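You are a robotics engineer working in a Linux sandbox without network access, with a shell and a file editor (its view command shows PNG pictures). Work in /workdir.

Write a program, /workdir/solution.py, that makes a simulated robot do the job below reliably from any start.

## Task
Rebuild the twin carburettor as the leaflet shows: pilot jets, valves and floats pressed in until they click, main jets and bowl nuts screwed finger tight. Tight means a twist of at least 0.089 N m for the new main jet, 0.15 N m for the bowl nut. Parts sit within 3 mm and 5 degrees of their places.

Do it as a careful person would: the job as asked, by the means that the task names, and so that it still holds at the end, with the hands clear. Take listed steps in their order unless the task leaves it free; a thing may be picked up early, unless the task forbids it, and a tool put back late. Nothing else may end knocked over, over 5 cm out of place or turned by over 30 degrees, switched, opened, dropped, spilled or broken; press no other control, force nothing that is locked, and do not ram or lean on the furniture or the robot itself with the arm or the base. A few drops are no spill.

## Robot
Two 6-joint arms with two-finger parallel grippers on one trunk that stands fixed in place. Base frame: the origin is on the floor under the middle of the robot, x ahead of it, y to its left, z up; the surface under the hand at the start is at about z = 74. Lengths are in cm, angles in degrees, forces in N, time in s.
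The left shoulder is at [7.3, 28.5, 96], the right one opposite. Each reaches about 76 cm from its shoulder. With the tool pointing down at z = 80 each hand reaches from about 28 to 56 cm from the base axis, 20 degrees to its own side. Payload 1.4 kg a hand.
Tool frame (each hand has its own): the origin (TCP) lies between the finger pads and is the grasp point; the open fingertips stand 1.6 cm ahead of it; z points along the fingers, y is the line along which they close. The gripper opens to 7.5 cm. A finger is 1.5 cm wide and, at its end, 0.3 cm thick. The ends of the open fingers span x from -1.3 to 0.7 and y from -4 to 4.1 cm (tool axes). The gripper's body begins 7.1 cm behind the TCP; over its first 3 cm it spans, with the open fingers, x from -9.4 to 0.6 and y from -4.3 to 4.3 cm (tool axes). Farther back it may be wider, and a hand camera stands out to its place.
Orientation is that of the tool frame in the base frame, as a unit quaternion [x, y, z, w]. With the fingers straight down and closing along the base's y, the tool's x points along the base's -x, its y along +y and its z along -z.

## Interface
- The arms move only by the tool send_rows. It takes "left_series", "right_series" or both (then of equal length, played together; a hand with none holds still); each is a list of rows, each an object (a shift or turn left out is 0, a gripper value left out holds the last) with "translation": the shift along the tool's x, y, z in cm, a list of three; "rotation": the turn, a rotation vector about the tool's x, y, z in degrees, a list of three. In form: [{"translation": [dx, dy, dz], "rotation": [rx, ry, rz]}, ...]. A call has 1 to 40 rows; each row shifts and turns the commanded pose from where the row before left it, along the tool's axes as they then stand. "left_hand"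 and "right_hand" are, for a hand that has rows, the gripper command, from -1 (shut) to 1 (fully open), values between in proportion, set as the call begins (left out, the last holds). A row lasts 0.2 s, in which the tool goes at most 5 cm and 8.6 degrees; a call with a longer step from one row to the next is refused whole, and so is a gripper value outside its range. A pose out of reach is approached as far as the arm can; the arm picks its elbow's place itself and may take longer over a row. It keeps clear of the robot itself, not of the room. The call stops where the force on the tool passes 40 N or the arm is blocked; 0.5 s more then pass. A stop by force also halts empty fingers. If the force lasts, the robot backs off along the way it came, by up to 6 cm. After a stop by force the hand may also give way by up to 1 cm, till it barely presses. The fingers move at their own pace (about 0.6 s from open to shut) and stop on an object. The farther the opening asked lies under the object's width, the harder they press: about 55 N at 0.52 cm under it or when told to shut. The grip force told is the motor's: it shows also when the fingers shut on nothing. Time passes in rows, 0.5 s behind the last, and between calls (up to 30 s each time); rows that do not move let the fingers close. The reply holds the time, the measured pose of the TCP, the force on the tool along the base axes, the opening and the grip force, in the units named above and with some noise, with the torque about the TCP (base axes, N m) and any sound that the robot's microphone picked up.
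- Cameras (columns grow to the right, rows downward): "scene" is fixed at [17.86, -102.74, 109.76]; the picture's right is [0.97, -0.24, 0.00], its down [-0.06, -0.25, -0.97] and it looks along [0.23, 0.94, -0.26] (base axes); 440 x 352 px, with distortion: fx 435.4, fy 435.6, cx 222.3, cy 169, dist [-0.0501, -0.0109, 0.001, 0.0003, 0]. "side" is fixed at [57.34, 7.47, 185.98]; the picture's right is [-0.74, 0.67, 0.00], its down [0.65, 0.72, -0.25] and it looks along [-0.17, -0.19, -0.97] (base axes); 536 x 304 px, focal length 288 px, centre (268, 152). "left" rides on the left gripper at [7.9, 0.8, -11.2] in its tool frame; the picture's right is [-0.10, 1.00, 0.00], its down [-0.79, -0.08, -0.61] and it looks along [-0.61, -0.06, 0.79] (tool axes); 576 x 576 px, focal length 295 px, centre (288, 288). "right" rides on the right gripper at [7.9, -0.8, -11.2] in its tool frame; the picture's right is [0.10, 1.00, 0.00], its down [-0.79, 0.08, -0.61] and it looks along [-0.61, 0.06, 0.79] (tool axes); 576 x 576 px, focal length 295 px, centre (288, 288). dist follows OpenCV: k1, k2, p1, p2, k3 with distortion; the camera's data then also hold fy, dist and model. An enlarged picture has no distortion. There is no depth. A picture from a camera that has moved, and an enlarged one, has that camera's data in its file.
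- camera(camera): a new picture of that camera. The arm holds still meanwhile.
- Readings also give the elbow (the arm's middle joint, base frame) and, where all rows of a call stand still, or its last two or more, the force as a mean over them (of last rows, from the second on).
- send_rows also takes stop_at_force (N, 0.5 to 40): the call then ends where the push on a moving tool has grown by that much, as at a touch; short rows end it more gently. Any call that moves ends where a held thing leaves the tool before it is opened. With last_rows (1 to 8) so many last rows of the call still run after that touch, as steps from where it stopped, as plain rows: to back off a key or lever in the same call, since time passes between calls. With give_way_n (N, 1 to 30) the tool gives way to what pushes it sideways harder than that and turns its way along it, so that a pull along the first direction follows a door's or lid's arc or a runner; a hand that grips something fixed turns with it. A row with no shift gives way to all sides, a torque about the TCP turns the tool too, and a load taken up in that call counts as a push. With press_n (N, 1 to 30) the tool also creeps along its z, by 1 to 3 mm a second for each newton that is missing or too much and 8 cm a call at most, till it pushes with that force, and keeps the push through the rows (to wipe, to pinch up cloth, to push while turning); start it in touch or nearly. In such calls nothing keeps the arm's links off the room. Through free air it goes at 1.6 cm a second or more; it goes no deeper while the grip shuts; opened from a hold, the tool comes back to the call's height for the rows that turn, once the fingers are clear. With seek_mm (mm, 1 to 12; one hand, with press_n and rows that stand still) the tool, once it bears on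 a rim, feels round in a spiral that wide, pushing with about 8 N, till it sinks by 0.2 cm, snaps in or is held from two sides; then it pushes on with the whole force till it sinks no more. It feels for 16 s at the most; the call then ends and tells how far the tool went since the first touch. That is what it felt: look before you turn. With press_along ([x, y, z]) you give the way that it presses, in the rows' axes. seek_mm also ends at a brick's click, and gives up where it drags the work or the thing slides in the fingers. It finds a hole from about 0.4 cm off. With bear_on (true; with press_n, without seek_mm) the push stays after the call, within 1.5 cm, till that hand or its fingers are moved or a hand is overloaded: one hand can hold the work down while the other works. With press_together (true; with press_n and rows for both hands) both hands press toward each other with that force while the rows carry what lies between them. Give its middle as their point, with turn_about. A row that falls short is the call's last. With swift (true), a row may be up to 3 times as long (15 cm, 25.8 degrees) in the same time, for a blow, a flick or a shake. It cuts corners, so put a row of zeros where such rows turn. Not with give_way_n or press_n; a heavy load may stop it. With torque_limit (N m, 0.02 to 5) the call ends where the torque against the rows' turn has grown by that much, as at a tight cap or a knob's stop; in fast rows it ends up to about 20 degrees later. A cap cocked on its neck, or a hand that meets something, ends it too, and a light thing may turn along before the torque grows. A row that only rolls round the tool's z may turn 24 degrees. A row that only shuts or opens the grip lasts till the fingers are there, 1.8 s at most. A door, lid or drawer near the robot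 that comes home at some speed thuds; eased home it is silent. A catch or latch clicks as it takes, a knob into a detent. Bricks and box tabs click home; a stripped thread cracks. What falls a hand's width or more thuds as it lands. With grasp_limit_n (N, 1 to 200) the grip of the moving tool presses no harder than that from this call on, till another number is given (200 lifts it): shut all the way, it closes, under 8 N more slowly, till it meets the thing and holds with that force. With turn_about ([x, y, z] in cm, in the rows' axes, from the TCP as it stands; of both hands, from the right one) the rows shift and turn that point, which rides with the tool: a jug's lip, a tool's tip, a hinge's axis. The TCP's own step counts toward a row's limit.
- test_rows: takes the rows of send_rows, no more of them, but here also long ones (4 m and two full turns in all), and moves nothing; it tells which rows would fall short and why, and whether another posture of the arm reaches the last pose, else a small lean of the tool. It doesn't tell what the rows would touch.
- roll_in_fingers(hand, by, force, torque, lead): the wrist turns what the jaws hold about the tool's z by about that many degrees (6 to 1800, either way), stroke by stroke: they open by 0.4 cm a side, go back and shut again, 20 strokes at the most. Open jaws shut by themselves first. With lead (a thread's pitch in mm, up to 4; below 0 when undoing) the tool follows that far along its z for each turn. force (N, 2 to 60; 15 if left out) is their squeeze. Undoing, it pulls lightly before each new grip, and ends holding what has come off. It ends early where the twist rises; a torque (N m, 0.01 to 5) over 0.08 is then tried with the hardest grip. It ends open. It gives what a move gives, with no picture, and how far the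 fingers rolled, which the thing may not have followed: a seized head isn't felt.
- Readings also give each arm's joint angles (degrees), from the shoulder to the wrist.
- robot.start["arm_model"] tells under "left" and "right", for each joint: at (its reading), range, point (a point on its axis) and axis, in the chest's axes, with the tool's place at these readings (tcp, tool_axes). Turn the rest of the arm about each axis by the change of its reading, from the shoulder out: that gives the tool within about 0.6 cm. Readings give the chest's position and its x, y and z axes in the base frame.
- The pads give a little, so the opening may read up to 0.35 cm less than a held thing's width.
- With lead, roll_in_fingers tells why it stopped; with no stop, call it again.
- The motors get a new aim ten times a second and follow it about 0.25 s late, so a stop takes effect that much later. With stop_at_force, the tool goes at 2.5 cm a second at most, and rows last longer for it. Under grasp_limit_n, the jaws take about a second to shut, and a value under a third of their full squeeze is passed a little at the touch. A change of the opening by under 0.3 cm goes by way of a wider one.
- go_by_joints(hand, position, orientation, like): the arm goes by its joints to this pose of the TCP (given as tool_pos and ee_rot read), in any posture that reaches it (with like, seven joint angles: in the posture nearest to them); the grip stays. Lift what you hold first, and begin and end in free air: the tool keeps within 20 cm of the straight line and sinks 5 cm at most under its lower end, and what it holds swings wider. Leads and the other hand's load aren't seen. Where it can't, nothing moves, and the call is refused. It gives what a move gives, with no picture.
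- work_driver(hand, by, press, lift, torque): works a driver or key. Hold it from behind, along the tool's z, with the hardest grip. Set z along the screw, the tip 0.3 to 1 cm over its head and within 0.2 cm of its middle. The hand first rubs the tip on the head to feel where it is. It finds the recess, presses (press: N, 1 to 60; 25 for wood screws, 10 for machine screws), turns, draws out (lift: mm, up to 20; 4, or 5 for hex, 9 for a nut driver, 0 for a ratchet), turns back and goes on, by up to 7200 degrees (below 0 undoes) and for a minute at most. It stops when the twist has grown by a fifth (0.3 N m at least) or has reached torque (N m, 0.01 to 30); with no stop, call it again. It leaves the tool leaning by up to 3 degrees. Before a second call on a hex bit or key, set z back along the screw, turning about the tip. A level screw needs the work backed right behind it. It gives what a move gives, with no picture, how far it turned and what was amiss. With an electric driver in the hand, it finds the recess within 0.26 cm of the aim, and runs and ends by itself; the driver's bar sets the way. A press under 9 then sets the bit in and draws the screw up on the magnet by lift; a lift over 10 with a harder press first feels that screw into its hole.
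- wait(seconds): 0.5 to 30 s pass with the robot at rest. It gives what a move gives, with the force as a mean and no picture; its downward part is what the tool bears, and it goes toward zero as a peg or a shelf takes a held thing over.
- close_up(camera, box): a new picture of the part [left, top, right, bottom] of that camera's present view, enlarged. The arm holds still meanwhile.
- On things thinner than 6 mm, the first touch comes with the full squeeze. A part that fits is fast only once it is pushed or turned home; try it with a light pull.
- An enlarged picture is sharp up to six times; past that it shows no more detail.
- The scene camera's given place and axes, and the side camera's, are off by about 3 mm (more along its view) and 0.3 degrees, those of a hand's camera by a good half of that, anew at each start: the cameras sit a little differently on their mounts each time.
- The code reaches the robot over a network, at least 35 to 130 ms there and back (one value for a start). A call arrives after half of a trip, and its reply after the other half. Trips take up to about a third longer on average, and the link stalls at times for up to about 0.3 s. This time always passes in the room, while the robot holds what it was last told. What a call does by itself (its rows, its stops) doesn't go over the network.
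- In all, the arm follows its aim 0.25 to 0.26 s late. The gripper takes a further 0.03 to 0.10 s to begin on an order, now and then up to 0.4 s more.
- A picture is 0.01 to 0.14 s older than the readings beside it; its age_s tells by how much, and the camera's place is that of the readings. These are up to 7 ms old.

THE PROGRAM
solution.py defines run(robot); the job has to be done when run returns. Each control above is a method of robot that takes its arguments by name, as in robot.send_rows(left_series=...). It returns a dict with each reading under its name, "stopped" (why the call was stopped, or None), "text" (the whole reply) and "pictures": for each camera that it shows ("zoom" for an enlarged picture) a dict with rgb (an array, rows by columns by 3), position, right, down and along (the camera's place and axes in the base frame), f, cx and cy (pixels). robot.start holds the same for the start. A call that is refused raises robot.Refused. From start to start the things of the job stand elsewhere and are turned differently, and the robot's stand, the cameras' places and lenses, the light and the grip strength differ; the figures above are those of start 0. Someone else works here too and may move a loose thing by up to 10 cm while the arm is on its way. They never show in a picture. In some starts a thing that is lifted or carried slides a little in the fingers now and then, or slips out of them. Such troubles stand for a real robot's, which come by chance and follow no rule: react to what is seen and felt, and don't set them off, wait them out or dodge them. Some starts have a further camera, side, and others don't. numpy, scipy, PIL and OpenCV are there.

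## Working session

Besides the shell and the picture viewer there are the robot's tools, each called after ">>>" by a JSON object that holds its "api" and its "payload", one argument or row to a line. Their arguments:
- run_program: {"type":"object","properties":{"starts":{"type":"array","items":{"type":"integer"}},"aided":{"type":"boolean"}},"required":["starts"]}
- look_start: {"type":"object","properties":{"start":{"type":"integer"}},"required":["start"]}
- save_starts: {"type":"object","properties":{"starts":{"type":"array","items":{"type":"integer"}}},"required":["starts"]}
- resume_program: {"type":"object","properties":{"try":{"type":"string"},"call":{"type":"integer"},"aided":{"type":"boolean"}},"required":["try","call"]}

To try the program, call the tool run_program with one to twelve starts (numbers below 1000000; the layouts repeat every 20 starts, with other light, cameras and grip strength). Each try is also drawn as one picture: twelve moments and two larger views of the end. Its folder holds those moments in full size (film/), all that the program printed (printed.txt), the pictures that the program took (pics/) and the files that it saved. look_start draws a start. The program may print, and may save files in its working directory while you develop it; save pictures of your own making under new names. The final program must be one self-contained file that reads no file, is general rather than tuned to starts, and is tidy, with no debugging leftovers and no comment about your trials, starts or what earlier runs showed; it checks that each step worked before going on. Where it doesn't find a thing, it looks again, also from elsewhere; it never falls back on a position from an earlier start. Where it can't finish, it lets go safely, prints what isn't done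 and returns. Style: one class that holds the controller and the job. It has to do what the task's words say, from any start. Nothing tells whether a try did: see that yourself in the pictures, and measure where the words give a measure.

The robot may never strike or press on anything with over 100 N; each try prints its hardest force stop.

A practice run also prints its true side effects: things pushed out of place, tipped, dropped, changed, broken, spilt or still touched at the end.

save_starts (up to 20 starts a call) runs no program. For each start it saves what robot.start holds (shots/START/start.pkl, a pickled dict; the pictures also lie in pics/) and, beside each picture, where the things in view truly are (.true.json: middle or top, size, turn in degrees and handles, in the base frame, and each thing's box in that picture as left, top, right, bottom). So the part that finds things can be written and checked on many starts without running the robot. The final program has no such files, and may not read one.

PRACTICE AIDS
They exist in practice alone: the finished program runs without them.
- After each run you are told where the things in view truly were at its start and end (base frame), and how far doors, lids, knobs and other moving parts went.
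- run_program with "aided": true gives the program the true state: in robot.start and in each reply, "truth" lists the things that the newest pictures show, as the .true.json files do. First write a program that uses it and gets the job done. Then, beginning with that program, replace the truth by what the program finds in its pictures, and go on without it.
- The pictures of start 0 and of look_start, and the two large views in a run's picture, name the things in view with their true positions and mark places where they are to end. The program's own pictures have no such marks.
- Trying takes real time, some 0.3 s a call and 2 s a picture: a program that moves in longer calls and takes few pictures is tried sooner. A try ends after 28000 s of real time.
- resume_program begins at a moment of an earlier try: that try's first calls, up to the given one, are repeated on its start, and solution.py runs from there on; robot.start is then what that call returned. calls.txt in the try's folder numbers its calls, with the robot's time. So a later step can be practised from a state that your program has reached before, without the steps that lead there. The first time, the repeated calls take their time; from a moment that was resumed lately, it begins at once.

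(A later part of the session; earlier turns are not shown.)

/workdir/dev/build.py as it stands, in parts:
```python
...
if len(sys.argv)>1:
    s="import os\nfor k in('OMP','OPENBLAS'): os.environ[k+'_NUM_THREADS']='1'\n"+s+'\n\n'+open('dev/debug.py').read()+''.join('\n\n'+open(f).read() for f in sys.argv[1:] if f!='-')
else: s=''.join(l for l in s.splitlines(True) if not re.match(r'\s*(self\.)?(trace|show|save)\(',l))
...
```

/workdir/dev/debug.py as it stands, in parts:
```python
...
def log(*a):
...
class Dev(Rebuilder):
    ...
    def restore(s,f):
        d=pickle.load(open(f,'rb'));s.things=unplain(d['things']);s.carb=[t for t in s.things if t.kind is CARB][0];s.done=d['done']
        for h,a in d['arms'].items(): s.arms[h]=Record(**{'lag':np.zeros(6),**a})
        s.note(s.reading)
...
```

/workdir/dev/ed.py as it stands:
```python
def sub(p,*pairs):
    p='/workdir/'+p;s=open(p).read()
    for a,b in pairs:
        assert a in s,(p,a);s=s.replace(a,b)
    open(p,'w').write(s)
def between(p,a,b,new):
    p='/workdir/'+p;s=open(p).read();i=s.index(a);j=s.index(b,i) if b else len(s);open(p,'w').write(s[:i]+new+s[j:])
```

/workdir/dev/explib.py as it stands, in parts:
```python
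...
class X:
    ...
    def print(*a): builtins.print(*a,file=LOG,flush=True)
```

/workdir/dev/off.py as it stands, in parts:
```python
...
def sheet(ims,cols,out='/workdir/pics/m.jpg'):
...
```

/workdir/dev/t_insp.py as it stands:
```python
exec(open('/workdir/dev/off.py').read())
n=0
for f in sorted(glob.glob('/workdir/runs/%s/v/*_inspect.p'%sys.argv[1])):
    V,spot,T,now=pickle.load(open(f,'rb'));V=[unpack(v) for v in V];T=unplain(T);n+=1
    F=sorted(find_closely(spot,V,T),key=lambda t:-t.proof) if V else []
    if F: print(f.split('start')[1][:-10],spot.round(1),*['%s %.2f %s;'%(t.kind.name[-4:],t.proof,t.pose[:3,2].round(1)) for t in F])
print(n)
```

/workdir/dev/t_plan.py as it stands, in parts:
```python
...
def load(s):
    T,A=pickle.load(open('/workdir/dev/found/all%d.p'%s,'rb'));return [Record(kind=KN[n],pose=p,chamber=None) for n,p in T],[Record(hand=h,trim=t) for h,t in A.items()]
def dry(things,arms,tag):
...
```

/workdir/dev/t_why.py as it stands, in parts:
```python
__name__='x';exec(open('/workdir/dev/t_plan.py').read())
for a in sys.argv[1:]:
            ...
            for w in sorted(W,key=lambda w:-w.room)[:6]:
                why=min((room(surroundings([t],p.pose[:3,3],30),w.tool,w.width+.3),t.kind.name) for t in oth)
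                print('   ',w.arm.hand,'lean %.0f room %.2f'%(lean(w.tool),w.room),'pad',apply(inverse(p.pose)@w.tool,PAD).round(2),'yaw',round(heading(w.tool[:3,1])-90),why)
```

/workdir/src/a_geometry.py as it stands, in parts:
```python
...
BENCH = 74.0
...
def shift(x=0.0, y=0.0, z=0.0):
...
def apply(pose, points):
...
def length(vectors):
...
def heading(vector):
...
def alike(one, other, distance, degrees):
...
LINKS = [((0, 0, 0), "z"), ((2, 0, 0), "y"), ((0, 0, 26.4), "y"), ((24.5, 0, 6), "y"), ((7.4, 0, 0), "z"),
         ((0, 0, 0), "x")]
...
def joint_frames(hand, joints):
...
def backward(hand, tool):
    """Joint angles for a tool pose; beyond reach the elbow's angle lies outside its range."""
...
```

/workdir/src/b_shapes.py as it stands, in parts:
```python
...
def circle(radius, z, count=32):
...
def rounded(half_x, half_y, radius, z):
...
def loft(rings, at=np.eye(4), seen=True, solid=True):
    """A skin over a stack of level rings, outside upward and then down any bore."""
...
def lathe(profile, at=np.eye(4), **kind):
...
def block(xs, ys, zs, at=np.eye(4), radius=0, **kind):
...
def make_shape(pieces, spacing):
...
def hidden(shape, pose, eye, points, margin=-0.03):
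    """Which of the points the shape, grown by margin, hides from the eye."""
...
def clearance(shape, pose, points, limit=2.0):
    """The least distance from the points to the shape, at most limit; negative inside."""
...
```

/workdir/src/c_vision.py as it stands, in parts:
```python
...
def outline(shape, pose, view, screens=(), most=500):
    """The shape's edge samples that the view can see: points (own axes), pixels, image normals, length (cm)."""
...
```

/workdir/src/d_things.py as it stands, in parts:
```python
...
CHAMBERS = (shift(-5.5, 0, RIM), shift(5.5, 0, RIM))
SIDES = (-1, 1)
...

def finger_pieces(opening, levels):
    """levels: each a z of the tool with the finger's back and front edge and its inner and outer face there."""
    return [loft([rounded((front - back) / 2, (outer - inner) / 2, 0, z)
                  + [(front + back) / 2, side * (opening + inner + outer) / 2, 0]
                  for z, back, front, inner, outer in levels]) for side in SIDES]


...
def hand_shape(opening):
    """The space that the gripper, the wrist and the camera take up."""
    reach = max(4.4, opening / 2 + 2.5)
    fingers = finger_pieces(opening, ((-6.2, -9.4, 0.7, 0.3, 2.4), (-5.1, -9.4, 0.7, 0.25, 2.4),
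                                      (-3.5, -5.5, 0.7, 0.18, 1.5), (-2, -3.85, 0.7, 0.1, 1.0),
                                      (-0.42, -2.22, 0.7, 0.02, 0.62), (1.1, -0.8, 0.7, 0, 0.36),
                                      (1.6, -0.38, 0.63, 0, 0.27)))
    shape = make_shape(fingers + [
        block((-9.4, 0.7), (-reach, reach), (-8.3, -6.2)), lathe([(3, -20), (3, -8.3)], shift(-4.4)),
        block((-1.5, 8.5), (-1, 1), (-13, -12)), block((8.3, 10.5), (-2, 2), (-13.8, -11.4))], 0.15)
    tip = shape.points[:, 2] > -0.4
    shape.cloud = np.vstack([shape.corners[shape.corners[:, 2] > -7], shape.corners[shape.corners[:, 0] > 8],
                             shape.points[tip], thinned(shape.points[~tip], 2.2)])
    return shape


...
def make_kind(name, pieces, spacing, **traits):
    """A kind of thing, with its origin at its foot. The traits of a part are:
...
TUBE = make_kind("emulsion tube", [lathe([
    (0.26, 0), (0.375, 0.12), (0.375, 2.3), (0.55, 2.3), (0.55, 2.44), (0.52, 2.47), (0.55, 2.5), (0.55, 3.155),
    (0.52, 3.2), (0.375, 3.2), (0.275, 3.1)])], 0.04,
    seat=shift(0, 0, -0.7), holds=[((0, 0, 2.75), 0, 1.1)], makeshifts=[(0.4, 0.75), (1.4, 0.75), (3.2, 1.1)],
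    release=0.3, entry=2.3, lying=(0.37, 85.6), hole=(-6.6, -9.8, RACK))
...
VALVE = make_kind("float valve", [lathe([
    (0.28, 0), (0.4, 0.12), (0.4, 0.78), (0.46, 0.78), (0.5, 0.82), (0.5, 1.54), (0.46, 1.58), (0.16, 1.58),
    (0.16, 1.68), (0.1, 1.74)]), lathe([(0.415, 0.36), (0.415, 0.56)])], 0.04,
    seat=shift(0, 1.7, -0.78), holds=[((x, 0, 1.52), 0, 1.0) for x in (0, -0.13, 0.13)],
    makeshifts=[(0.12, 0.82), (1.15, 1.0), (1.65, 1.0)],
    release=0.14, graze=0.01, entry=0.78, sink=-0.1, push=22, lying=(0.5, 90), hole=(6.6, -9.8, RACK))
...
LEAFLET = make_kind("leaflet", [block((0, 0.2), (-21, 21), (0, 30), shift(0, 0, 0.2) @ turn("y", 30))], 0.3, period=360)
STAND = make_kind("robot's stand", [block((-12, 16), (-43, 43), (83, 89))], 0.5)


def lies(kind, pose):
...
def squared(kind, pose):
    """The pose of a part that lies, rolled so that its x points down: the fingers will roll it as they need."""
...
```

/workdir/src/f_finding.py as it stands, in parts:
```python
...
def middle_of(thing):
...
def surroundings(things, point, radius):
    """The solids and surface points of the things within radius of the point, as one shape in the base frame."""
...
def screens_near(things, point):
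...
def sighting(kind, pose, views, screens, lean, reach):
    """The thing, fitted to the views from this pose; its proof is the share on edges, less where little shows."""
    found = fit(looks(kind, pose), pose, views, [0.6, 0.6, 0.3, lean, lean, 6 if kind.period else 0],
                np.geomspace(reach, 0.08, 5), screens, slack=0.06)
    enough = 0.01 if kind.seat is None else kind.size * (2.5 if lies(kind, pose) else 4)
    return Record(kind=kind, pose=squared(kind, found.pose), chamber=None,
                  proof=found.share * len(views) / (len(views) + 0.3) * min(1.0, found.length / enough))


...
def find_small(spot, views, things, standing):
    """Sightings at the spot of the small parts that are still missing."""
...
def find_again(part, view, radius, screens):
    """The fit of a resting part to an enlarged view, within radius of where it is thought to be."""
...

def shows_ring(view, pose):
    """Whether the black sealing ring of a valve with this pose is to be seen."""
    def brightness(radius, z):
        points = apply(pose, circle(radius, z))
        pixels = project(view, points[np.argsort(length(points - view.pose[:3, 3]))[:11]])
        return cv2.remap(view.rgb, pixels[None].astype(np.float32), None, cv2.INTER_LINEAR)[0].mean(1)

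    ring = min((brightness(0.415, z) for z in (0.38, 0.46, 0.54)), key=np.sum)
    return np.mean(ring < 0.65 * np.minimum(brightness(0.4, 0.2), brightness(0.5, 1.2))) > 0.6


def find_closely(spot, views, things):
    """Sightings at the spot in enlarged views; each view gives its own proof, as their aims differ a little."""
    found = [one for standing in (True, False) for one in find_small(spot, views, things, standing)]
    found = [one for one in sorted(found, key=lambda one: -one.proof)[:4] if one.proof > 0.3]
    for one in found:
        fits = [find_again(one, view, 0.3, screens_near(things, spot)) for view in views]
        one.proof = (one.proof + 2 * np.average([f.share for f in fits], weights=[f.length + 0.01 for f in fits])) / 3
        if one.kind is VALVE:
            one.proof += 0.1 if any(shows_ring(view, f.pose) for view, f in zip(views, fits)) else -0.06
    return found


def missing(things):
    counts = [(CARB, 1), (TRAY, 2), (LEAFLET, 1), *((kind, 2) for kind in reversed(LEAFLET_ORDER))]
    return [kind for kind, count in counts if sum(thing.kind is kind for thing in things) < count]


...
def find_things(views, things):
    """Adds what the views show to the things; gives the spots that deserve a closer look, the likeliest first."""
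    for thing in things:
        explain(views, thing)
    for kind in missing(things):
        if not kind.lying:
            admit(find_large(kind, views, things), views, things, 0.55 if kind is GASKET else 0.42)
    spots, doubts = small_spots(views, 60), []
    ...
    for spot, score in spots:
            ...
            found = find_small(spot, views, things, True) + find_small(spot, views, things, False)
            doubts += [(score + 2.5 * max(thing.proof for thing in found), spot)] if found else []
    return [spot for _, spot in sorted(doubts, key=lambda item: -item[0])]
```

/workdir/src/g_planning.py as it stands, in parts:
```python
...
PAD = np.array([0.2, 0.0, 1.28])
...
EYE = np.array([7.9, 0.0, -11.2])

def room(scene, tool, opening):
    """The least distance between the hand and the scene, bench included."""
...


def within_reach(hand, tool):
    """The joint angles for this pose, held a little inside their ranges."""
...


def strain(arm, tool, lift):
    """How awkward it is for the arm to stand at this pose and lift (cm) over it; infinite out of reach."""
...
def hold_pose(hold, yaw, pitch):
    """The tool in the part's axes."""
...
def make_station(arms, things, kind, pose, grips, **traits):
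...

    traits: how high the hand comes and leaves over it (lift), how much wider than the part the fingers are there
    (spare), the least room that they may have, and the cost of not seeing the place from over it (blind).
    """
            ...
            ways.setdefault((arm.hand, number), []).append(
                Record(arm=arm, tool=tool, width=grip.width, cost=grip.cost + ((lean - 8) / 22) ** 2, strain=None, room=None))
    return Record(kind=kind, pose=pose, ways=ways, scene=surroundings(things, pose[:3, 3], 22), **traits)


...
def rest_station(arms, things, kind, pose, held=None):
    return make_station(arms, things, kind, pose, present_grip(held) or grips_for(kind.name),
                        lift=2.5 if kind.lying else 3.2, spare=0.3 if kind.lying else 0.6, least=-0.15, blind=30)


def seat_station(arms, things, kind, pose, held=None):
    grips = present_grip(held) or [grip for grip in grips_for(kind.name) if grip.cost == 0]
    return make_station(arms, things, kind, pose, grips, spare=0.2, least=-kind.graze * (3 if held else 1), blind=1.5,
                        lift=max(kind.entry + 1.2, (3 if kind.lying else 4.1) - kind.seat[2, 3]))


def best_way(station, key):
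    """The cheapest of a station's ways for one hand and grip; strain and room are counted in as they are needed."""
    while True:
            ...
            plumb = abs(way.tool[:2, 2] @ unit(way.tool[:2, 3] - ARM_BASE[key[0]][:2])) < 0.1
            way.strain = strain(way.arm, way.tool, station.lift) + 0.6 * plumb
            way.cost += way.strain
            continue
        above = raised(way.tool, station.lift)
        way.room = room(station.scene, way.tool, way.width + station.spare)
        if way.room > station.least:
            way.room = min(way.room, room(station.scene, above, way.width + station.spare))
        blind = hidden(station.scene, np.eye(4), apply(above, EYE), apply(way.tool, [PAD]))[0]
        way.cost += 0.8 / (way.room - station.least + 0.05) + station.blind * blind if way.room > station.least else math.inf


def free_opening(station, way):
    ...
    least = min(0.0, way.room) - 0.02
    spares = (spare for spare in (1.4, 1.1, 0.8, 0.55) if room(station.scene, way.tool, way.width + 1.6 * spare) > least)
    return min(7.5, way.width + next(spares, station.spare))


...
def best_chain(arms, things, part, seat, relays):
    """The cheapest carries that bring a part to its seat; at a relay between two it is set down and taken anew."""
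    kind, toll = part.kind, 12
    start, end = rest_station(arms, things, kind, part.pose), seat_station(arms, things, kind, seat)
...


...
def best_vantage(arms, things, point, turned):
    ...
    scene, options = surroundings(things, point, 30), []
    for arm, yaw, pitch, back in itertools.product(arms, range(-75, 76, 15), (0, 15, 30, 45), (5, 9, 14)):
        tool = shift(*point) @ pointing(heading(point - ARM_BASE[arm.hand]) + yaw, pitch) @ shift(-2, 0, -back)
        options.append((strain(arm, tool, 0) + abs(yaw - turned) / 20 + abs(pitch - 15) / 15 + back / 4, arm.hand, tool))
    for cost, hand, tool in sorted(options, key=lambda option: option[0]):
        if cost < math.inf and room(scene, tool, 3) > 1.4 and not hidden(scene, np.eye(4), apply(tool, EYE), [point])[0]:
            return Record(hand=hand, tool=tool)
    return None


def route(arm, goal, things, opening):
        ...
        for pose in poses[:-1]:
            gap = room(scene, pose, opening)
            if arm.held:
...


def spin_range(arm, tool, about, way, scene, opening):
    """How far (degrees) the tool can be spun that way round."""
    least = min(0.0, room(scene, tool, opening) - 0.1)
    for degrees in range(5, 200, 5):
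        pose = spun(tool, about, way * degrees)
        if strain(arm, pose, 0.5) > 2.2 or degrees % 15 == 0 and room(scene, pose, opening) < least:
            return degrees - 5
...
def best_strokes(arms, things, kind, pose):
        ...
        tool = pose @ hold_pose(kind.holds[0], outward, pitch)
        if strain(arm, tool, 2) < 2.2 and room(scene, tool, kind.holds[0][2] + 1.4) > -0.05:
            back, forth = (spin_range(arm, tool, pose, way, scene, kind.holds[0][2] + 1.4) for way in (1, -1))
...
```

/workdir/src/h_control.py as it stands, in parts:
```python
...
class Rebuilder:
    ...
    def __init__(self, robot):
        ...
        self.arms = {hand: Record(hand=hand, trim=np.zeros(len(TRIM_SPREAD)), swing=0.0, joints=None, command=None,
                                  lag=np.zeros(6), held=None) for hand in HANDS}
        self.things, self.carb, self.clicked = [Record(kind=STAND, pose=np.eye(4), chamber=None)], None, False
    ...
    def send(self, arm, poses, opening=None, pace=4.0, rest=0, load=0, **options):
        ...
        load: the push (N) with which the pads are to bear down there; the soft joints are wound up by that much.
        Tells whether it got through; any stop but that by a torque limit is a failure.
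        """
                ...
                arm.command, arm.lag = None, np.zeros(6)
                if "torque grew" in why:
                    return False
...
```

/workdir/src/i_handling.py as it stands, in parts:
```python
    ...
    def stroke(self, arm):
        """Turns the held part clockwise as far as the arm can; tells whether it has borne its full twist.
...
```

```bash
cd /workdir && cp -r src src_026 && python - <<'E'
exec(open('dev/ed.py').read())
between('src/d_things.py','def finger_pieces','    shape = make_shape(fingers + [','''def finger_pieces(opening, levels, stroke=0):
    """levels: each a z of the tool with the finger's back and front edge and its inner and outer face there."""
    return [loft([rounded((front - back) / 2, (outer - inner) / 2 + stroke / 4, 0, z)
                  + [(front + back) / 2, side * (opening + inner + outer - stroke / 2) / 2, 0]
                  for z, back, front, inner, outer in levels]) for side in SIDES]


@functools.lru_cache(maxsize=24)
def hand_shape(opening, stroke=0):
    """The space that the gripper and its camera take up while the fingers close by stroke from this opening."""
    reach = max(4.4, opening / 2 + 2.5)
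    fingers = finger_pieces(opening, ((-6.2, -9.4, 0.7, 0.3, 2.4), (-5.1, -9.4, 0.7, 0.25, 2.4),
                                      (-3.5, -5.5, 0.7, 0.18, 1.5), (-2, -3.85, 0.7, 0.1, 1.0),
                                      (-0.42, -2.22, 0.7, 0.02, 0.62), (1.1, -0.8, 0.7, 0, 0.36),
                                      (1.6, -0.38, 0.63, 0, 0.27)), stroke)
''')
sub('src/d_things.py',('''STAND = make_kind("robot's stand", [block((-12, 16), (-43, 43), (83, 89))], 0.5)
''','''STAND = make_kind("robot's stand", [block((-12, 16), (-43, 43), (83, 89))], 0.5)
WRIST = make_kind("wrist", [lathe([(4, 0), (4, 11)]), block((-11, 0), (-4, 4), (-3.6, 7))], 0.5)
'''))
between('src/g_planning.py','def room(','def within_reach','''def room(scene, arm, tool, opening, stroke=0):
    """The least distance between the scene, bench included, and the hand, whose fingers close by stroke."""
    least, wrist = math.inf, joint_frames(arm.hand, backward(arm.hand, tool))[3] @ shift(*LINKS[4][0])
    hand = hand_shape(round(opening, 1), round(stroke, 2))
    for shape, cloud, pose in ((hand, hand.cloud, tool), (WRIST.shape, WRIST.cloud, wrist)):
        points = apply(pose, cloud)
        lowest = points[:, 2].min()
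        least = min(least, lowest - BENCH, clearance(scene, np.eye(4), points),
                    clearance(shape, pose, scene.cloud[scene.cloud[:, 2] > lowest - 1.5], 1.5))
    return least


''')
sub('src/g_planning.py',
('''way.room = room(station.scene, way.tool, way.width + station.spare)''','''way.room = room_at(station, way, way.tool)'''),
('''room(station.scene, above, way.width + station.spare))
        blind = hidden(station.scene, np.eye(4), apply(above, EYE), apply(way.tool, [PAD]))[0]
''','''room_at(station, way, above))
        blind = sum(share * hidden(station.scene, np.eye(4), apply(tool, EYE), apply(way.tool, [PAD]))[0]
                    for tool, share in ((above, 1), (way.tool, 0.1)))
'''),
('''def best_way(station, key):''','''def room_at(station, way, tool):
    return room(station.scene, way.arm, tool, way.width + station.spare, station.spare + 0.15)


def best_way(station, key):'''),
('''            way.strain = strain(way.arm, way.tool, station.lift) + 0.6 * plumb
            way.cost += way.strain
''','''            way.strain = strain(way.arm, way.tool, station.lift) + 0.6 * plumb
            way.cost += way.strain + 5 * sum(alike(tool, way.tool, 4, 12) for tool in way.arm.mishaps)
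            way.cost += 1.0 if way.arm.held and not alike(way.arm.tool, way.tool, math.inf, 11) else 0
'''),
('room(station.scene, way.tool, way.width + 1.6 * spare)','room(station.scene, way.arm, way.tool, way.width + 1.6 * spare)'),
('cost=grip.cost + ((lean - 8) / 22) ** 2,','cost=grip.cost + ((lean - 8) / traits["lean"]) ** 2,'),
('''the least room that they may have, and the cost of not seeing the place from over it (blind).''','''the least room that they may have, the cost of not seeing the place from over it (blind), and the
    lean of the tool that counts as awkward.'''),
('least=-0.15, blind=30)','least=-0.15, blind=30, lean=22)'),
('blind=1.5,\n','blind=1.5, lean=20 - kind.push / 3,\n'),
('surroundings(things, pose[:3, 3], 22)','surroundings(things, pose[:3, 3], 28)'),
('kind, toll = part.kind, 12','kind, toll = part.kind, 7'),
('(5, 9, 14)):','(9, 14, 20)):'),
('+ back / 4, arm.hand, tool))','+ back / 4, arm, tool))'),
('for cost, hand, tool in sorted','for cost, arm, tool in sorted'),
('room(scene, tool, 3) > 1.4 and not hidden(scene, np.eye(4), apply(tool, EYE), [point])[0]:\n            return Record(hand=hand, tool=tool)',
 'room(scene, arm, tool, 7.5, 6) > 1.4 and not hidden(scene, np.eye(4), apply(tool, EYE), point + circle(0.45, 0, 6)).any():\n            return Record(hand=arm.hand, tool=tool)'),
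('gap = room(scene, pose, opening)','gap = room(scene, arm, pose, opening)'),
('room(scene, tool, opening) - 0.1','room(scene, arm, tool, opening) - 0.1'),
('room(scene, pose, opening) < least','room(scene, arm, pose, opening) < least'),
('room(scene, tool, kind.holds[0][2] + 1.4)','room(scene, arm, tool, kind.holds[0][2] + 1.4)'),
)
sub('dev/t_plan.py',('Record(hand=h,trim=t)','Record(hand=h,trim=t,mishaps=[],held=None)'))
sub('src/h_control.py',('lag=np.zeros(6), held=None)','lag=np.zeros(6), held=None, mishaps=[])'),
('if "torque grew" in why:','if "torque grew" in why or load and self.clicked and "blocked" in why:'),
('any stop but that by a torque limit is a failure.','a stop is a failure, except at a torque limit or a part that has clicked home.'))
sub('dev/debug.py',("{'lag':np.zeros(6),**a}","{'lag':np.zeros(6),'mishaps':[],**a}"))
E
(time python dev/t_plan.py 3 4 6 8 10 11) > /tmp/a.txt 2>&1 & python dev/t_plan.py 12 14 15 16 17 19 9 > /tmp/b.txt 2>&1; wait; cat /tmp/a.txt /tmp/b.txt
```

```text
3: T9,5 P9,5 V32[l10/0.87>10/1.18@0.8 r30/1.08>30/-0.01@10.0],9 M9,7 F13,16[l10/1.01>10/1.01@0.0 r20/0.95>20/0.19@10.0] G15,11 B11,5 N9,4 79s
4: T4,11 P150[],5 V8,8 M6,6 F6,6 G10,10 B5,5 N3,4 30s
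6: T20[r51/0.04>-35/-0.08@10.1],5 P8,5 V32[l10/1.11>10/1.20@3.4 r30/1.10>30/-0.01@10.0],12 M10,8 F16,7 G15,11 B12,5 N7,5 73s
8: T5,4 P5,4 V29[r40/0.04>-50/0.58@3.4 r10/1.12>10/0.07@10.1],8 M6,6 F9,5 G11,10 B5,5 N4,5 80s
10: T4,5 P4,4 V8,9 M7,6 F5,6 G10,10 B5,5 N3,38[r-45/0.97>52/0.43@0.9 l-28/0.37>55/0.14@11.8] 38s
11: T7,4 P4,4 V33[r35/0.12>-55/0.51@3.4 r10/1.13>10/0.07@10.1],8 M8,6 F8,5 G11,10 B6,5 N4,4 65s

real	6m4.673s
user	6m2.444s
sys	0m0.442s
12: T4,4 P4,32[l15/0.21>15/0.25@1.2 r55/0.25>-35/-0.01@10.2] V8,8 M5,5 F16[r10/1.05>10/1.12@0.8 r10/1.12>10/0.24@10.0],9 G10,10 B7,5 N6,3 51s
14: T7,5 P8,5 V13,8 M8,6 F15[l10/0.79>10/1.01@0.0 r20/0.95>20/0.17@10.0],13[r10/1.07>10/1.01@0.0 l10/1.01>10/0.25@10.0] G11,10 B7,6 N6,4 23s
15: T5,4 P6,5 V41[r10/0.15>10/0.24@0.5 r50/0.12>-40/0.88@3.4 r15/1.07>15/0.07@10.0],8 M8,6 F7,6 G11,10 B6,5 N4,13[r-34/0.66>50/0.14@11.8] 89s
16: T4,4 P4,4 V8,46[r10/0.09>10/0.12@0.5 r50/0.12>-40/0.87@3.4 r5/1.13>5/0.11@10.0] M6,7 F6,5 G10,10 B5,5 N3,3 95s
17: T8,6 P6,5 V15,47[r10/0.24>10/0.29@1.3 r50/0.14>-40/0.91@3.4 r25/1.05>25/0.04@10.1] M9,8 F9,9 G12,12 B7,7 N6,7 104s
19: T8,30[r1/0.25>1/0.26@0.4 r-26/0.12>60/-0.03@10.1] P4,36[l0/0.25>20/0.12@0.4 l-35/0.12>55/0.04@10.2] V8,55[l35/0.12>35/0.12@0.5 l-25/0.12>65/0.94@3.4 l25/1.04>25/0.02@10.0] M5,10 F4,16[l11/1.02>10/1.01@0.0 l20/0.95>20/0.17@10.0] G11,12 B6,7 N14[r-26/0.38>60/0.15@11.7],6 66s
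9: T7,5 P4,4 V9,8 M6,5 F16[l20/0.94>20/0.50@0.0 r20/0.50>20/0.17@10.0],6 G11,10 B5,5 N4,3 30s
```

```bash
cd /workdir && cat > /tmp/t.py <<'E'
__name__='x';exec(open('/workdir/dev/t_plan.py').read())
for s in (3,6):
    things,arms=load(s);carb=things[1];arm=arms[1]
    seat=lambda k:carb.pose@CHAMBERS[0]@k.seat
    tube=Record(kind=TUBE,pose=seat(TUBE));P=seat(VALVE);print(s,P[:3,3],heading(carb.pose[:3,0]))
    S=[surroundings([t],P[:3,3],22) for t in (tube,carb)]
    for pitch in (22.5,25,27.5,30,32.5):
        o='%.1f strain '%pitch+' '.join('%.1f'%strain(arm,P@hold_pose(((0,0,1.52),0,1),yaw,pitch),3.8) for yaw in (85,90,95,100))
        if s==3:
          for z in (1.52,1.62):
            o+=' | z%.2f '%z
            for x in (0,.13,.25,.37):
                tool=P@hold_pose(((x,0,z),0,1),90,pitch);o+=' %.2f/%.2f'%tuple(room(sc,arm,tool,1.2,.35) for sc in S)
        print(o)
E
python /tmp/t.py
```

```text
3 [56.46 -5.99 83.98] -98.00079766736155
22.5 strain inf inf inf inf | z1.52  0.09/-0.01 0.19/-0.13 0.27/-0.24 0.37/-0.26 | z1.62  0.12/0.02 0.22/-0.10 0.30/-0.17 0.40/-0.22
25.0 strain inf inf inf 2.3 | z1.52  0.04/0.04 0.11/-0.09 0.20/-0.20 0.29/-0.25 | z1.62  0.06/0.06 0.14/-0.06 0.23/-0.13 0.32/-0.18
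27.5 strain 2.5 1.4 1.1 0.9 | z1.52  -0.01/0.07 0.06/-0.05 0.12/-0.16 0.21/-0.24 | z1.62  0.01/0.10 0.08/-0.02 0.16/-0.09 0.25/-0.15
30.0 strain 1.0 0.8 0.7 0.7 | z1.52  -0.04/0.11 0.00/-0.01 0.07/-0.12 0.13/-0.20 | z1.62  -0.02/0.14 0.02/0.02 0.09/-0.05 0.17/-0.13
32.5 strain 0.7 0.6 0.6 0.5 | z1.52  -0.06/0.08 -0.03/0.03 0.00/-0.08 0.07/-0.16 | z1.62  -0.04/0.10 -0.01/0.05 0.02/-0.02 0.10/-0.12
6 [58.   -6.12 83.99] -92.36696761845214
22.5 strain inf inf inf inf
25.0 strain inf inf inf inf
27.5 strain inf inf 3.6 2.0
30.0 strain 1.7 1.2 1.0 0.9
32.5 strain 0.9 0.8 0.7 0.6
```

```bash
cd /workdir && python - <<'E'
exec(open('dev/ed.py').read())
sub('src/g_planning.py',('station.spare + 0.15)','station.spare + station.pinch)'),
('least=-0.15, blind=30, lean=22)','pinch=0.25, least=-0.15, blind=30, lean=22)'),
('spare=0.2, least=','spare=0.2, pinch=0.05, least='),
('''how much wider than the part the fingers are there
    (spare),''','''how much wider (spare) and narrower (pinch) than
    the part the fingers may be there,'''))
sub('dev/t_why.py',('30),w.tool,w.width+.3)','30),w.arm,w.tool,w.width+.3,.55)'))
E
python dev/t_why.py 4:pilot; python - <<'E'
exec(open('/workdir/dev/off.py').read())
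import json
d=json.load(open('/workdir/shots/4/pics/000_left.true.json'));d=d if isinstance(d,list) else d.get('things',d)
print([(t['name'],t['centre'],t['yaw']) for t in d if t['centre'][0]<33])
S=pickle.load(open('/workdir/shots/4/start.pkl','rb'))
ims=[cv2.resize(np.asarray(p['rgb'],np.uint8),(500,500*len(p['rgb'])//len(p['rgb'][0]))) for k,p in S['pictures'].items() if k!='right']
sheet([np.pad(i,((0,500-len(i)),(0,0),(0,0))) for i in ims],3)
E
```

```text
4 pilot jet [19.1 12.5 75.1] axis [0. 0. 1.] yaw 0 in tray [[[5.87, -12.4, 0.0], [5.87, -12.4, 2.2]]]
    left lean -10 room -0.60 pad [0.   0.   2.15] yaw -60 (-0.6047477722167969, 'parts board')
    left lean -20 room -0.66 pad [ 0.   -0.    2.15] yaw 70 (-0.6570568084716797, 'parts board')
    right lean -10 room -0.67 pad [-0.   -0.    2.15] yaw 50 (-0.6658183932304382, 'parts board')
    left lean -30 room -0.69 pad [-0.    0.    2.15] yaw 80 (-0.6921172142028809, 'main jet')
    left lean -10 room -0.76 pad [0.   0.   1.78] yaw -60 (-0.7563037872314453, 'parts board')
    left lean 60 room -0.81 pad [ 0.   -0.    2.15] yaw -110 (-0.8051258325576782, 'parts board')
[('twin carburettor', [30.8, -6.3, 80.2], -23.0), ('emulsion tube', [30.3, 6.2, 75.6], 155.0), ('emulsion tube', [18.2, -40.1, 75.6], -47.0), ('new main jet', [21.4, 20.7, 77.5], -89.0), ('new pilot jet', [18.9, 12.6, 75.1], 95.0), ('carburettor float', [26.3, 21.2, 76.0], -176.0), ('bowl nut', [26.6, 9.4, 76.7], 83.0), ('new main jet', [22.2, -28.8, 77.5], -90.0), ('new pilot jet', [25.0, -37.8, 75.9], -47.0), ('float valve', [21.2, -45.8, 74.9], 48.0)]
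```

View /workdir/pics/m.jpg

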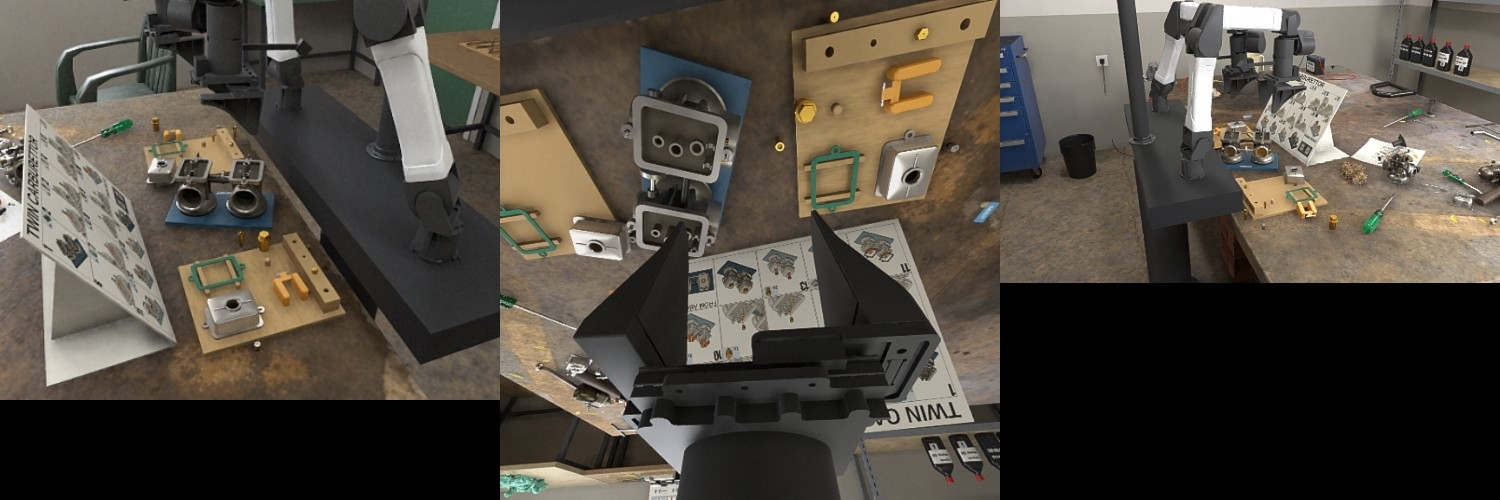

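```bash
cd /workdir && python - <<'E'
import glob,re
for f in sorted(glob.glob('runs/02[36]_*/log.txt')):
    tot=0;o=[];tz=0;n=0
    for l in open(f):
        w=l.split()
        if len(w)>4 and w[2]=='stroke': tot+=float(w[4]);n+=1
        if len(w)>4 and w[2]=='tighten': tz=w[4]
        if 'DONE' in l and tot: o.append('%s %d/%d %s'%(w[3],tot,n,tz));tot=0;n=0
    print(f[5:16],o)
E
cat src/e_calibration.py | head -30; cat dev/build.py dev/lint.py
```

```text
023_start1/ []
023_start19 ['main 1036/7 0.25', 'main 952/9 0.21', 'bowl 1103/7 0.44', 'bowl 1108/10 0.44']
023_start2/ ['main 1033/7 0.2', 'main 1035/9 0.19', 'bowl 1104/7 0.36', 'bowl 1106/10 0.44']
023_start5/ ['main 1035/9 0.21', 'main 1032/6 0.26', 'bowl 1104/10 0.46']
023_start6/ []
023_start8/ ['main 1031/6 0.2', 'main 1032/6 0.24', 'bowl 1107/7 0.39', 'bowl 1108/7 0.4']
026_start1/ ['main 1023/9 0.2', 'main 1026/6 0.2', 'bowl 1107/10 0.49', 'bowl 1106/7 0.42']
026_start10 ['main 1036/7 0.3', 'main 1025/7 0.19', 'bowl 1101/7 0.36']
026_start11 []
026_start12 []
026_start15 ['main 1036/7 0.22', 'main 1035/7 0.19', 'bowl 1107/10 0.46', 'bowl 1102/7 0.39']
026_start17 []
026_start6/ ['main 1091/11 0.23', 'main 1028/9 0.2']
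from d_things import *


# ---------------------------------------------------------------- calibration

TRIM_SPREAD = np.array([1.5, 0.6, 1, 3, 3, 4, 0.3, 0.3, 0.3, 0.3, 1, 0.01, 0.15, 0.15, 0.15])


def true_camera(view, trim, mount):
    """trim: the errors of the six joints, of the arm's stand (six) and of the camera's aim (three)."""
    return true_tool(view.hand, trim, view.joints, view.swing) @ nudged(mount, np.r_[0, 0, 0, trim[12:]])


def covered(view, shape, pose, margin=0.0):
    """A mask of the pixels that the shape's solids cover, grown by about margin (cm)."""
    mask = np.zeros(view.rgb.shape[:2], np.uint8)
    for corners in shape.hulls:
        depth = apply(inverse(view.pose) @ pose, corners)[:, 2]
        if depth.min() > 1:
            hull = cv2.convexHull(np.round(project(view, apply(pose, corners))).astype(np.int32))
            cv2.fillConvexPoly(mask, hull, 1)
            cv2.polylines(mask, [hull], True, 1, 1 + int(2 * margin * view.f / depth.mean()))
    return mask > 0


def bench_features(view):
    """Spots of the bench's pattern: their rays in the camera's axes, their rough places and their descriptions."""
    cell, count = 0.14, 600
    corner = view.pose[:2, 3] - cell * count / 2
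    free = from_above(view, np.uint8(~covered(view, *view.screens[0][:2], 0.5)), BENCH, corner, (count, count), cell)
import sys,glob,re
parts=[re.sub(r'^from [a-z]_\w+ import \*\n','',open(f).read(),flags=re.M) for f in sorted(glob.glob('src/*.py'))]
s=''
for p in parts:
    p=p.strip('\n')+'\n';s+=('' if not s else '\n' if p.startswith('    ') else '\n\n')+p
if len(sys.argv)>1:
    s="import os\nfor k in('OMP','OPENBLAS'): os.environ[k+'_NUM_THREADS']='1'\n"+s+'\n\n'+open('dev/debug.py').read()+''.join('\n\n'+open(f).read() for f in sys.argv[1:] if f!='-')
else: s=''.join(l for l in s.splitlines(True) if not re.match(r'\s*(self\.)?(trace|show|save)\(',l))
open('solution.py','w').write(s);compile(s,'solution.py','exec');print(len(s.splitlines()),'lines')
import ast,builtins,sys,symtable,re
s=open('solution.py').read();t=symtable.symtable(s,'s','exec');G={x.get_name() for x in t.get_symbols() if x.is_assigned() or x.is_imported() or x.is_namespace()}|set(dir(builtins))
def walk(t):
    for x in t.get_symbols():
        if x.is_global() and x.is_referenced() and x.get_name() not in G: print('undefined',x.get_name(),'in',t.get_name())
    for c in t.get_children(): walk(c)
walk(t)
for n in sorted(set(re.findall(r'def (\w+)',s))|set(re.findall(r'^([A-Z_]+) =',s,re.M))):
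    if len(re.findall(r'\b%s\b'%n,s))<2: print('unused',n)
for n in set(re.findall(r'self\.(\w+)\(',s)):
    if 'def %s('%n not in s: print('no method',n)
```

```bash
cd /workdir && python - <<'E'
exec(open('dev/ed.py').read())
# finding
between('src/f_finding.py','def find_closely','def missing','''def find_closely(spot, views, things):
    """Sightings at the spot in enlarged views; each view is matched by itself, as their aims differ a little."""
    found = [one for view in views for standing in (True, False) for one in find_small(spot, [view], things, standing)]
    found = [one for one in sorted(found, key=lambda one: -one.proof)[:6] if one.proof > 0.3]
    for one in found:
        fits = [find_again(one, view, 0.7, screens_near(things, spot)) for view in views]
        weights = [f.length + 0.01 for f in fits]
        one.proof = (one.proof + 3 * np.average([f.share for f in fits], weights=weights)) / 4
        one.pose = squared(one.kind, max(fits, key=lambda f: f.share * f.length).pose)
        if one.kind is VALVE:
            one.proof += 0.1 if any(shows_ring(view, f.pose) for view, f in zip(views, fits)) else -0.06
    return found


''')
sub('src/f_finding.py',('chamber=None,\n                  proof','chamber=None, done=False,\n                  proof'),
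('''def shows_ring''','''def in_sight(kind, pose, view, screens):
    """Whether enough of a thing with this pose would show in the view to tell if it is there."""
    return view is not None and outline(kind.shape, pose, view, [*screens, *view.screens], 60).length > 2 * kind.size


def shows_ring'''),
('''            doubts += [(score + 2.5 * max(thing.proof for thing in found), spot)] if found else []
''','''            remote = max(0, min(length(middle_of(thing) - spot) for thing in things if thing.kind is not LEAFLET) - 15)
            doubts += [(score + 2.5 * max(thing.proof for thing in found) - remote / 20, spot)] if found else []
'''))
E
time python dev/t_insp.py '02[346]_*' | cut -c1-200
```

```text
1/v/0337 [ 63.  -49.2  74.6] alve 0.29 [ 0.9  0.5 -0. ]; alve 0.29 [ 0.9  0.5 -0. ]; alve 0.28 [-0.7 -0.7 -0.1]; alve 0.28 [ 0.9  0.5 -0. ];
1/v/0345 [ 60.9 -51.   74.6] alve 0.38 [ 0.9  0.5 -0.1]; alve 0.36 [ 0.9  0.5 -0.2]; alve 0.33 [ 0.8  0.5 -0.1];
1/v/0355 [ 56.7 -53.7  74.6] alve 0.29 [ 0.9  0.2 -0.2]; alve 0.26 [ 0.9  0.2 -0.2];
1/v/0360 [70.8 34.8 74.6] alve 0.21 [ 1.  -0.1 -0. ];
19/v/0058 [ 41.1 -17.7  74.6] tube 0.67 [-0.1  1.   0.1]; tube 0.63 [-0.1  1.   0.1]; tube 0.63 [-0.2  1.   0.1]; tube 0.58 [-0.1  1.   0.1];  jet 0.44 [-0.1  1.  -0. ];  jet 0.40 [ 0.1 -1.   0. ];
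19/v/0062 [ 46.5 -50.1  76.2]  nut 0.67 [0.  1.  0.1];  nut 0.65 [0.  1.  0.1];  nut 0.64 [0.  1.  0.1];  nut 0.63 [0.  1.  0.1];  nut 0.63 [0.  1.  0.1];  nut 0.31 [-0.1 -1.  -0.1];
19/v/0067 [43.5 30.6 74.6] alve 0.69 [ 0.9 -0.5  0.1]; alve 0.69 [ 0.9 -0.5  0.1]; alve 0.67 [ 0.9 -0.5  0.1];  jet 0.40 [ 0.8 -0.6  0.2];  jet 0.37 [-0.9  0.5 -0.1]; alve 0.30 [-0.9  0.4  0. ];
19/v/0071 [50.1 30.3 74.6]  jet 0.56 [ 0.3  0.9 -0.2];  jet 0.55 [ 0.3  0.9 -0.2];  jet 0.43 [0.3 1.  0. ];  jet 0.42 [ 0.2  1.  -0. ];  jet 0.36 [-0.4 -0.9 -0. ];
19/v/0358 [ 46.8 -50.1  76.2]  nut 0.68 [0.  1.  0.1];  nut 0.66 [0.  1.  0.1];  nut 0.64 [0.  1.  0.1];  nut 0.30 [-0.1 -1.  -0. ];
19/v/0363 [43.8 30.9 74.6] alve 0.68 [ 0.9 -0.4  0.1]; alve 0.66 [ 0.9 -0.5  0.1]; alve 0.65 [ 0.9 -0.4  0.1]; alve 0.64 [ 0.9 -0.5  0. ]; alve 0.28 [-0.9  0.5 -0. ];
19/v/0748 [ 47.1 -50.1  76.2]  nut 0.66 [0.  1.  0.1];  nut 0.64 [0.  1.  0.1];  nut 0.62 [0.  1.  0.1];  nut 0.59 [0.  1.  0.1];
19/v/1206 [ 41.4 -43.5  76.2]  nut 0.68 [-0.7 -0.7  0.1];  nut 0.67 [-0.7 -0.7  0.2];  nut 0.67 [-0.7 -0.7  0.2];
5/v/1032 [53.1  2.1 75.4]  nut 0.33 [ 0.  -1.   0.2];
5/v/1037 [ 69.6 -38.1  75.4]  nut 0.35 [-0.4  0.9  0.1];  nut 0.30 [-0.3 -1.   0.2];
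5/v/1064 [60.9 22.5 74.6]  nut 0.28 [-0.4  0.9  0.2];
5/v/1141 [53.7 -1.8 75.4]  nut 0.32 [1.  0.1 0. ];
5/v/1145 [57.  35.4 74.6]  nut 0.31 [-0.3 -1.   0.1];
6/v/0059 [40.2  2.4 74.6] tube 0.69 [-0.3 -0.9  0.1]; tube 0.68 [-0.3 -0.9  0.1]; tube 0.68 [-0.3 -0.9  0.1]; tube 0.65 [-0.3 -0.9  0.1]; tube 0.62 [-0.3 -0.9  0.1]; tube 0.33 [0.3 0.9 0.1];
6/v/0387 [ 61.8 -21.9  75.4] tube 0.37 [-0.  -1.   0.1];
8/v/0058 [52.5 34.2 74.6] alve 0.22 [-1.   0.1  0.1]; alve 0.21 [-1.   0.1  0. ];
8/v/0067 [ 66.3 -41.1  74.6] alve 0.22 [ 0.4 -0.9 -0. ]; alve 0.21 [ 0.4 -0.9 -0. ]; alve 0.18 [ 0.9 -0.4  0. ];
8/v/0071 [ 70.8 -34.8  74.6] alve 0.38 [ 0.9 -0.5  0. ]; alve 0.36 [ 0.9 -0.4  0. ]; alve 0.35 [ 0.9 -0.4 -0. ]; alve 0.32 [ 1.   0.2 -0. ]; alve 0.31 [ 0.9  0.5 -0.1]; alve 0.30 [ 1.   0.  -0.1];
8/v/0075 [ 68.1 -40.5  74.6] alve 0.21 [ 1.  -0.2 -0. ]; alve 0.21 [ 0.9 -0.4 -0. ];
8/v/0079 [ 29.4 -51.3  74.6] alve 0.54 [-0.1  1.   0. ]; alve 0.27 [ 0.1 -1.  -0. ];
8/v/0083 [ 70.5 -36.3  74.6] alve 0.25 [0.3 1.  0.1]; alve 0.25 [ 1.  -0.1 -0. ];
8/v/0087 [ 69.  -28.8  74.6] alve 0.30 [-0.1  1.  -0.1]; alve 0.29 [-0.2  1.   0. ]; alve 0.27 [ 0.6 -0.8 -0.1]; alve 0.27 [ 0.7 -0.6 -0.3]; alve 0.27 [ 0.5 -0.8  0. ]; alve 0.26 [ 0.7 -0.7  0. ];
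8/v/0338 [ 69.9 -30.9  74.6] alve 0.23 [ 0.4 -0.9 -0.1]; alve 0.23 [ 0.4 -0.9 -0.1]; alve 0.15 [-0.6  0.8 -0. ];
8/v/0342 [ 29.4 -51.3  74.6] alve 0.67 [-0.1  1.   0. ]; alve 0.64 [-0.1  1.   0. ]; alve 0.62 [-0.1  1.  -0. ];
8/v/0350 [ 66.  -24.3  74.6] alve 0.30 [ 0.8  0.6 -0.1]; alve 0.29 [ 0.8 -0.6  0. ]; alve 0.28 [ 0.8 -0.6  0. ]; alve 0.26 [-0.9 -0.4 -0.1];
8/v/0364 [ 58.5 -59.4  74.6] alve 0.32 [-0.7 -0.7 -0.1]; alve 0.26 [ 0.9  0.4 -0. ]; alve 0.25 [ 0.9  0.5 -0. ];
8/v/0424 [ 66.9 -31.2  74.6] alve 0.29 [ 0.7  0.7 -0.1]; alve 0.28 [0.8 0.6 0. ]; alve 0.27 [-0.6 -0.8  0. ]; alve 0.27 [ 0.4 -0.9 -0.1]; alve 0.26 [0.6 0.8 0. ]; alve 0.17 [ 0.6 -0.8 -0. ];
8/v/0429 [52.5 34.2 74.6] alve 0.21 [-1.   0.   0.1]; alve 0.20 [-1.   0.1  0. ];
8/v/0434 [ 29.4 -51.3  74.6] alve 0.65 [-0.1  1.   0. ]; alve 0.65 [-0.1  1.   0. ]; alve 0.62 [-0.1  1.   0. ]; alve 0.28 [ 0.1 -1.  -0. ];
10/v/0058 [51.6 12.6 75.4]  nut 0.37 [-0.1  1.   0. ];  nut 0.36 [-0.1  1.   0. ];
10/v/0062 [51.3 10.2 76.2]  nut 0.40 [ 0. -1. -0.];  nut 0.37 [-0.  -1.   0.1];  nut 0.31 [-0.1  1.   0.1];  nut 0.30 [1.  0.  0.1];
10/v/0067 [51.9 -6.6 76.2]  nut 0.51 [-0.  1. -0.];  nut 0.50 [-0.  1. -0.];  nut 0.50 [-0.  1.  0.];  nut 0.50 [-0.  1.  0.];
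10/v/0071 [ 36.3 -40.5  74.6]  nut 0.31 [-0.4  0.9  0.1];  nut 0.27 [-0.3  0.9  0.1];  nut 0.27 [0.8 0.6 0.1];
10/v/0079 [ 70.8 -27.   75.4]  nut 0.34 [-0.4 -0.9  0.1];
10/v/0937 [ 34.8 -40.2  77.9]  nut 0.67 [-0. -0. -1.];  nut 0.66 [-0. -0. -1.];  nut 0.66 [-0. -0. -1.];  nut 0.66 [-0. -0. -1.];  nut 0.65 [-0. -0. -1.];  nut 0.65 [-0. -0. -1.];
10/v/1028 [ 36.6 -21.6  76.2]  nut 0.69 [-0.1  1.   0.1];  nut 0.69 [-0.1  1.   0.1];  nut 0.67 [-0.1  1.   0.1];  nut 0.61 [-0.1  1.   0.1];
11/v/0058 [48.  70.8 74.6] alve 0.27 [ 0.8 -0.5 -0.2]; alve 0.22 [ 0.4 -0.9 -0. ]; alve 0.20 [ 0.7 -0.7 -0. ];
11/v/0063 [ 30.9 -49.8  74.6] alve 0.68 [-0.  1.  0.]; alve 0.66 [-0.  1.  0.]; alve 0.66 [-0.  1.  0.]; alve 0.32 [ 0.1 -1.   0. ]; alve 0.26 [-0.1 -1.   0.2]; alve 0.20 [-0. -0.  1.];
11/v/0280 [ 31.2 -49.8  74.6] alve 0.67 [-0.  1.  0.]; alve 0.65 [-0.  1.  0.]; alve 0.62 [-0.  1.  0.]; alve 0.20 [ 0. -0.  1.];
11/v/0351 [ 31.2 -49.8  74.6] alve 0.68 [-0.  1.  0.]; alve 0.67 [-0.  1.  0.]; alve 0.63 [-0.  1.  0.]; alve 0.61 [-0.  1.  0.]; alve 0.35 [ 0.2 -1.   0. ]; alve 0.20 [ 0. -0.  1.];
11/v/0421 [ 31.2 -49.8  74.6] alve 0.68 [-0.  1.  0.]; alve 0.65 [-0.  1.  0.];
12/v/0058 [31.2  3.3 75.4]  jet 0.66 [0.9 0.3 0. ];  jet 0.66 [0.9 0.4 0. ];  jet 0.65 [0.9 0.3 0. ];  jet 0.64 [ 0.9  0.3 -0. ];  jet 0.42 [-1.  -0.3  0. ];  jet 0.39 [-0.9 -0.3  0. ];
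12/v/0203 [30.9  3.6 75.4]  jet 0.66 [0.9 0.3 0. ];  jet 0.66 [0.9 0.3 0. ];  jet 0.64 [ 0.9  0.3 -0. ];  jet 0.56 [0.9 0.3 0. ];  jet 0.43 [-0.9 -0.3 -0. ];  jet 0.40 [-0.9 -0.3 -0. ];
15/v/0058 [ 30.3 -45.9  75.4]  nut 0.64 [ 0.4 -0.9  0.2];  nut 0.64 [ 0.4 -0.9  0.2];  nut 0.64 [ 0.4 -0.9  0.2];  nut 0.63 [ 0.4 -0.9  0.2];  nut 0.61 [ 0.4 -0.9  0.1];
15/v/0062 [ 29.1 -40.2  74.6] alve 0.71 [0.6 0.8 0. ]; alve 0.67 [0.6 0.8 0. ]; alve 0.27 [-0.6 -0.8 -0. ];
15/v/0706 [ 29.1 -43.8  75.4]  nut 0.32 [-0.5  0.8  0. ];
15/v/0710 [ 70.5 -36.6  74.6]  nut 0.30 [-0.7  0.7  0.1];  nut 0.28 [-0.7  0.7  0.1];
15/v/0719 [57.6 38.4 74.6]  nut 0.31 [-0.3 -0.9  0.1];
15/v/1060 [ 66.  -36.6  75.4]  nut 0.32 [-0.6 -0.8  0.1];  nut 0.32 [-0.9  0.3  0.1];  nut 0.29 [ 0.8 -0.5  0.2];
15/v/1078 [ 67.5 -28.2  76.2]  nut 0.33 [0.8 0.6 0. ];  nut 0.32 [-0.9 -0.3  0. ];  nut 0.30 [-0.1  1.   0.1];  nut 0.29 [0.  1.  0.1];
15/v/1083 [51.   4.2 74.6]  nut 0.33 [-0.  -1.   0.1];  nut 0.31 [-0.  -1.   0.1];
15/v/1151 [ 30.  -45.9  75.4]  nut 0.65 [ 0.4 -0.9  0.1];  nut 0.65 [ 0.4 -0.9  0.1];  nut 0.64 [ 0.4 -0.9  0.1];  nut 0.60 [ 0.5 -0.9  0.1];  nut 0.55 [ 0.4 -0.9  0.2];  nut 0.54 [ 0.4 -0.9  0.2];
17/v/0058 [ 30.9 -26.4  74.6] alve 0.72 [-1.  0.  0.]; alve 0.25 [1.  0.2 0. ];
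17/v/0066 [ 64.2 -47.4  74.6] alve 0.25 [0.8 0.6 0. ];
17/v/0071 [62.4 48.3 74.6] alve 0.21 [0.1 1.  0. ]; alve 0.21 [0.1 1.  0. ]; alve 0.18 [ 0.8 -0.6 -0.3]; alve 0.17 [ 0.8 -0.6 -0.3];
17/v/0076 [ 60.3 -50.1  74.6] alve 0.26 [ 0.8  0.6 -0. ];
17/v/0081 [64.5 48.6 74.6] alve 0.21 [ 1.   0.1 -0.2];
17/v/0090 [ 67.8 -44.7  74.6] alve 0.21 [ 0.8  0.6 -0.2]; alve 0.21 [ 0.8  0.6 -0.2]; alve 0.20 [-0.9 -0.5 -0. ];
17/v/0323 [ 30.9 -26.4  74.6] alve 0.72 [-1.  0.  0.]; alve 0.26 [1.  0.2 0. ];
17/v/0328 [64.5 48.6 74.6] alve 0.20 [ 1.   0.2 -0.2];
17/v/0332 [62.1 48.3 74.6] alve 0.20 [0.1 1.  0. ]; alve 0.20 [0.1 1.  0. ];
17/v/0347 [ 60.6 -49.8  74.6] alve 0.23 [0.8 0.6 0. ];
17/v/0351 [ 67.8 -44.7  74.6] alve 0.32 [0.9 0.5 0. ]; alve 0.31 [ 0.9  0.5 -0. ];
17/v/0430 [ 30.9 -26.4  74.6] alve 0.72 [-1.  0.  0.]; alve 0.24 [1.  0.2 0. ];
17/v/0513 [ 40.2 -20.4  75.4] alve 0.67 [-0.  1.  0.]; alve 0.67 [-0.  1.  0.]; alve 0.66 [-0.  1.  0.]; alve 0.66 [-0.  1.  0.]; alve 0.63 [-0.  1.  0.]; alve 0.62 [-0.  1.  0.];
17/v/0574 [ 40.2 -20.4  75.4] alve 0.68 [-0.  1.  0.]; alve 0.63 [-0.  1.  0.]; alve 0.61 [-0.  1.  0.]; alve 0.47 [-0.3  0.9  0.3];
6/v/0059 [40.2  2.4 74.6] tube 0.69 [-0.3 -0.9  0.1]; tube 0.69 [-0.3 -0.9  0.1]; tube 0.68 [-0.3 -0.9  0.1]; tube 0.63 [-0.3 -0.9  0.1]; tube 0.62 [-0.3 -0.9  0.1]; tube 0.34 [0.3 0.9 0.1];
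134
real	1m21.366s
user	1m11.895s
sys	0m1.294s
```

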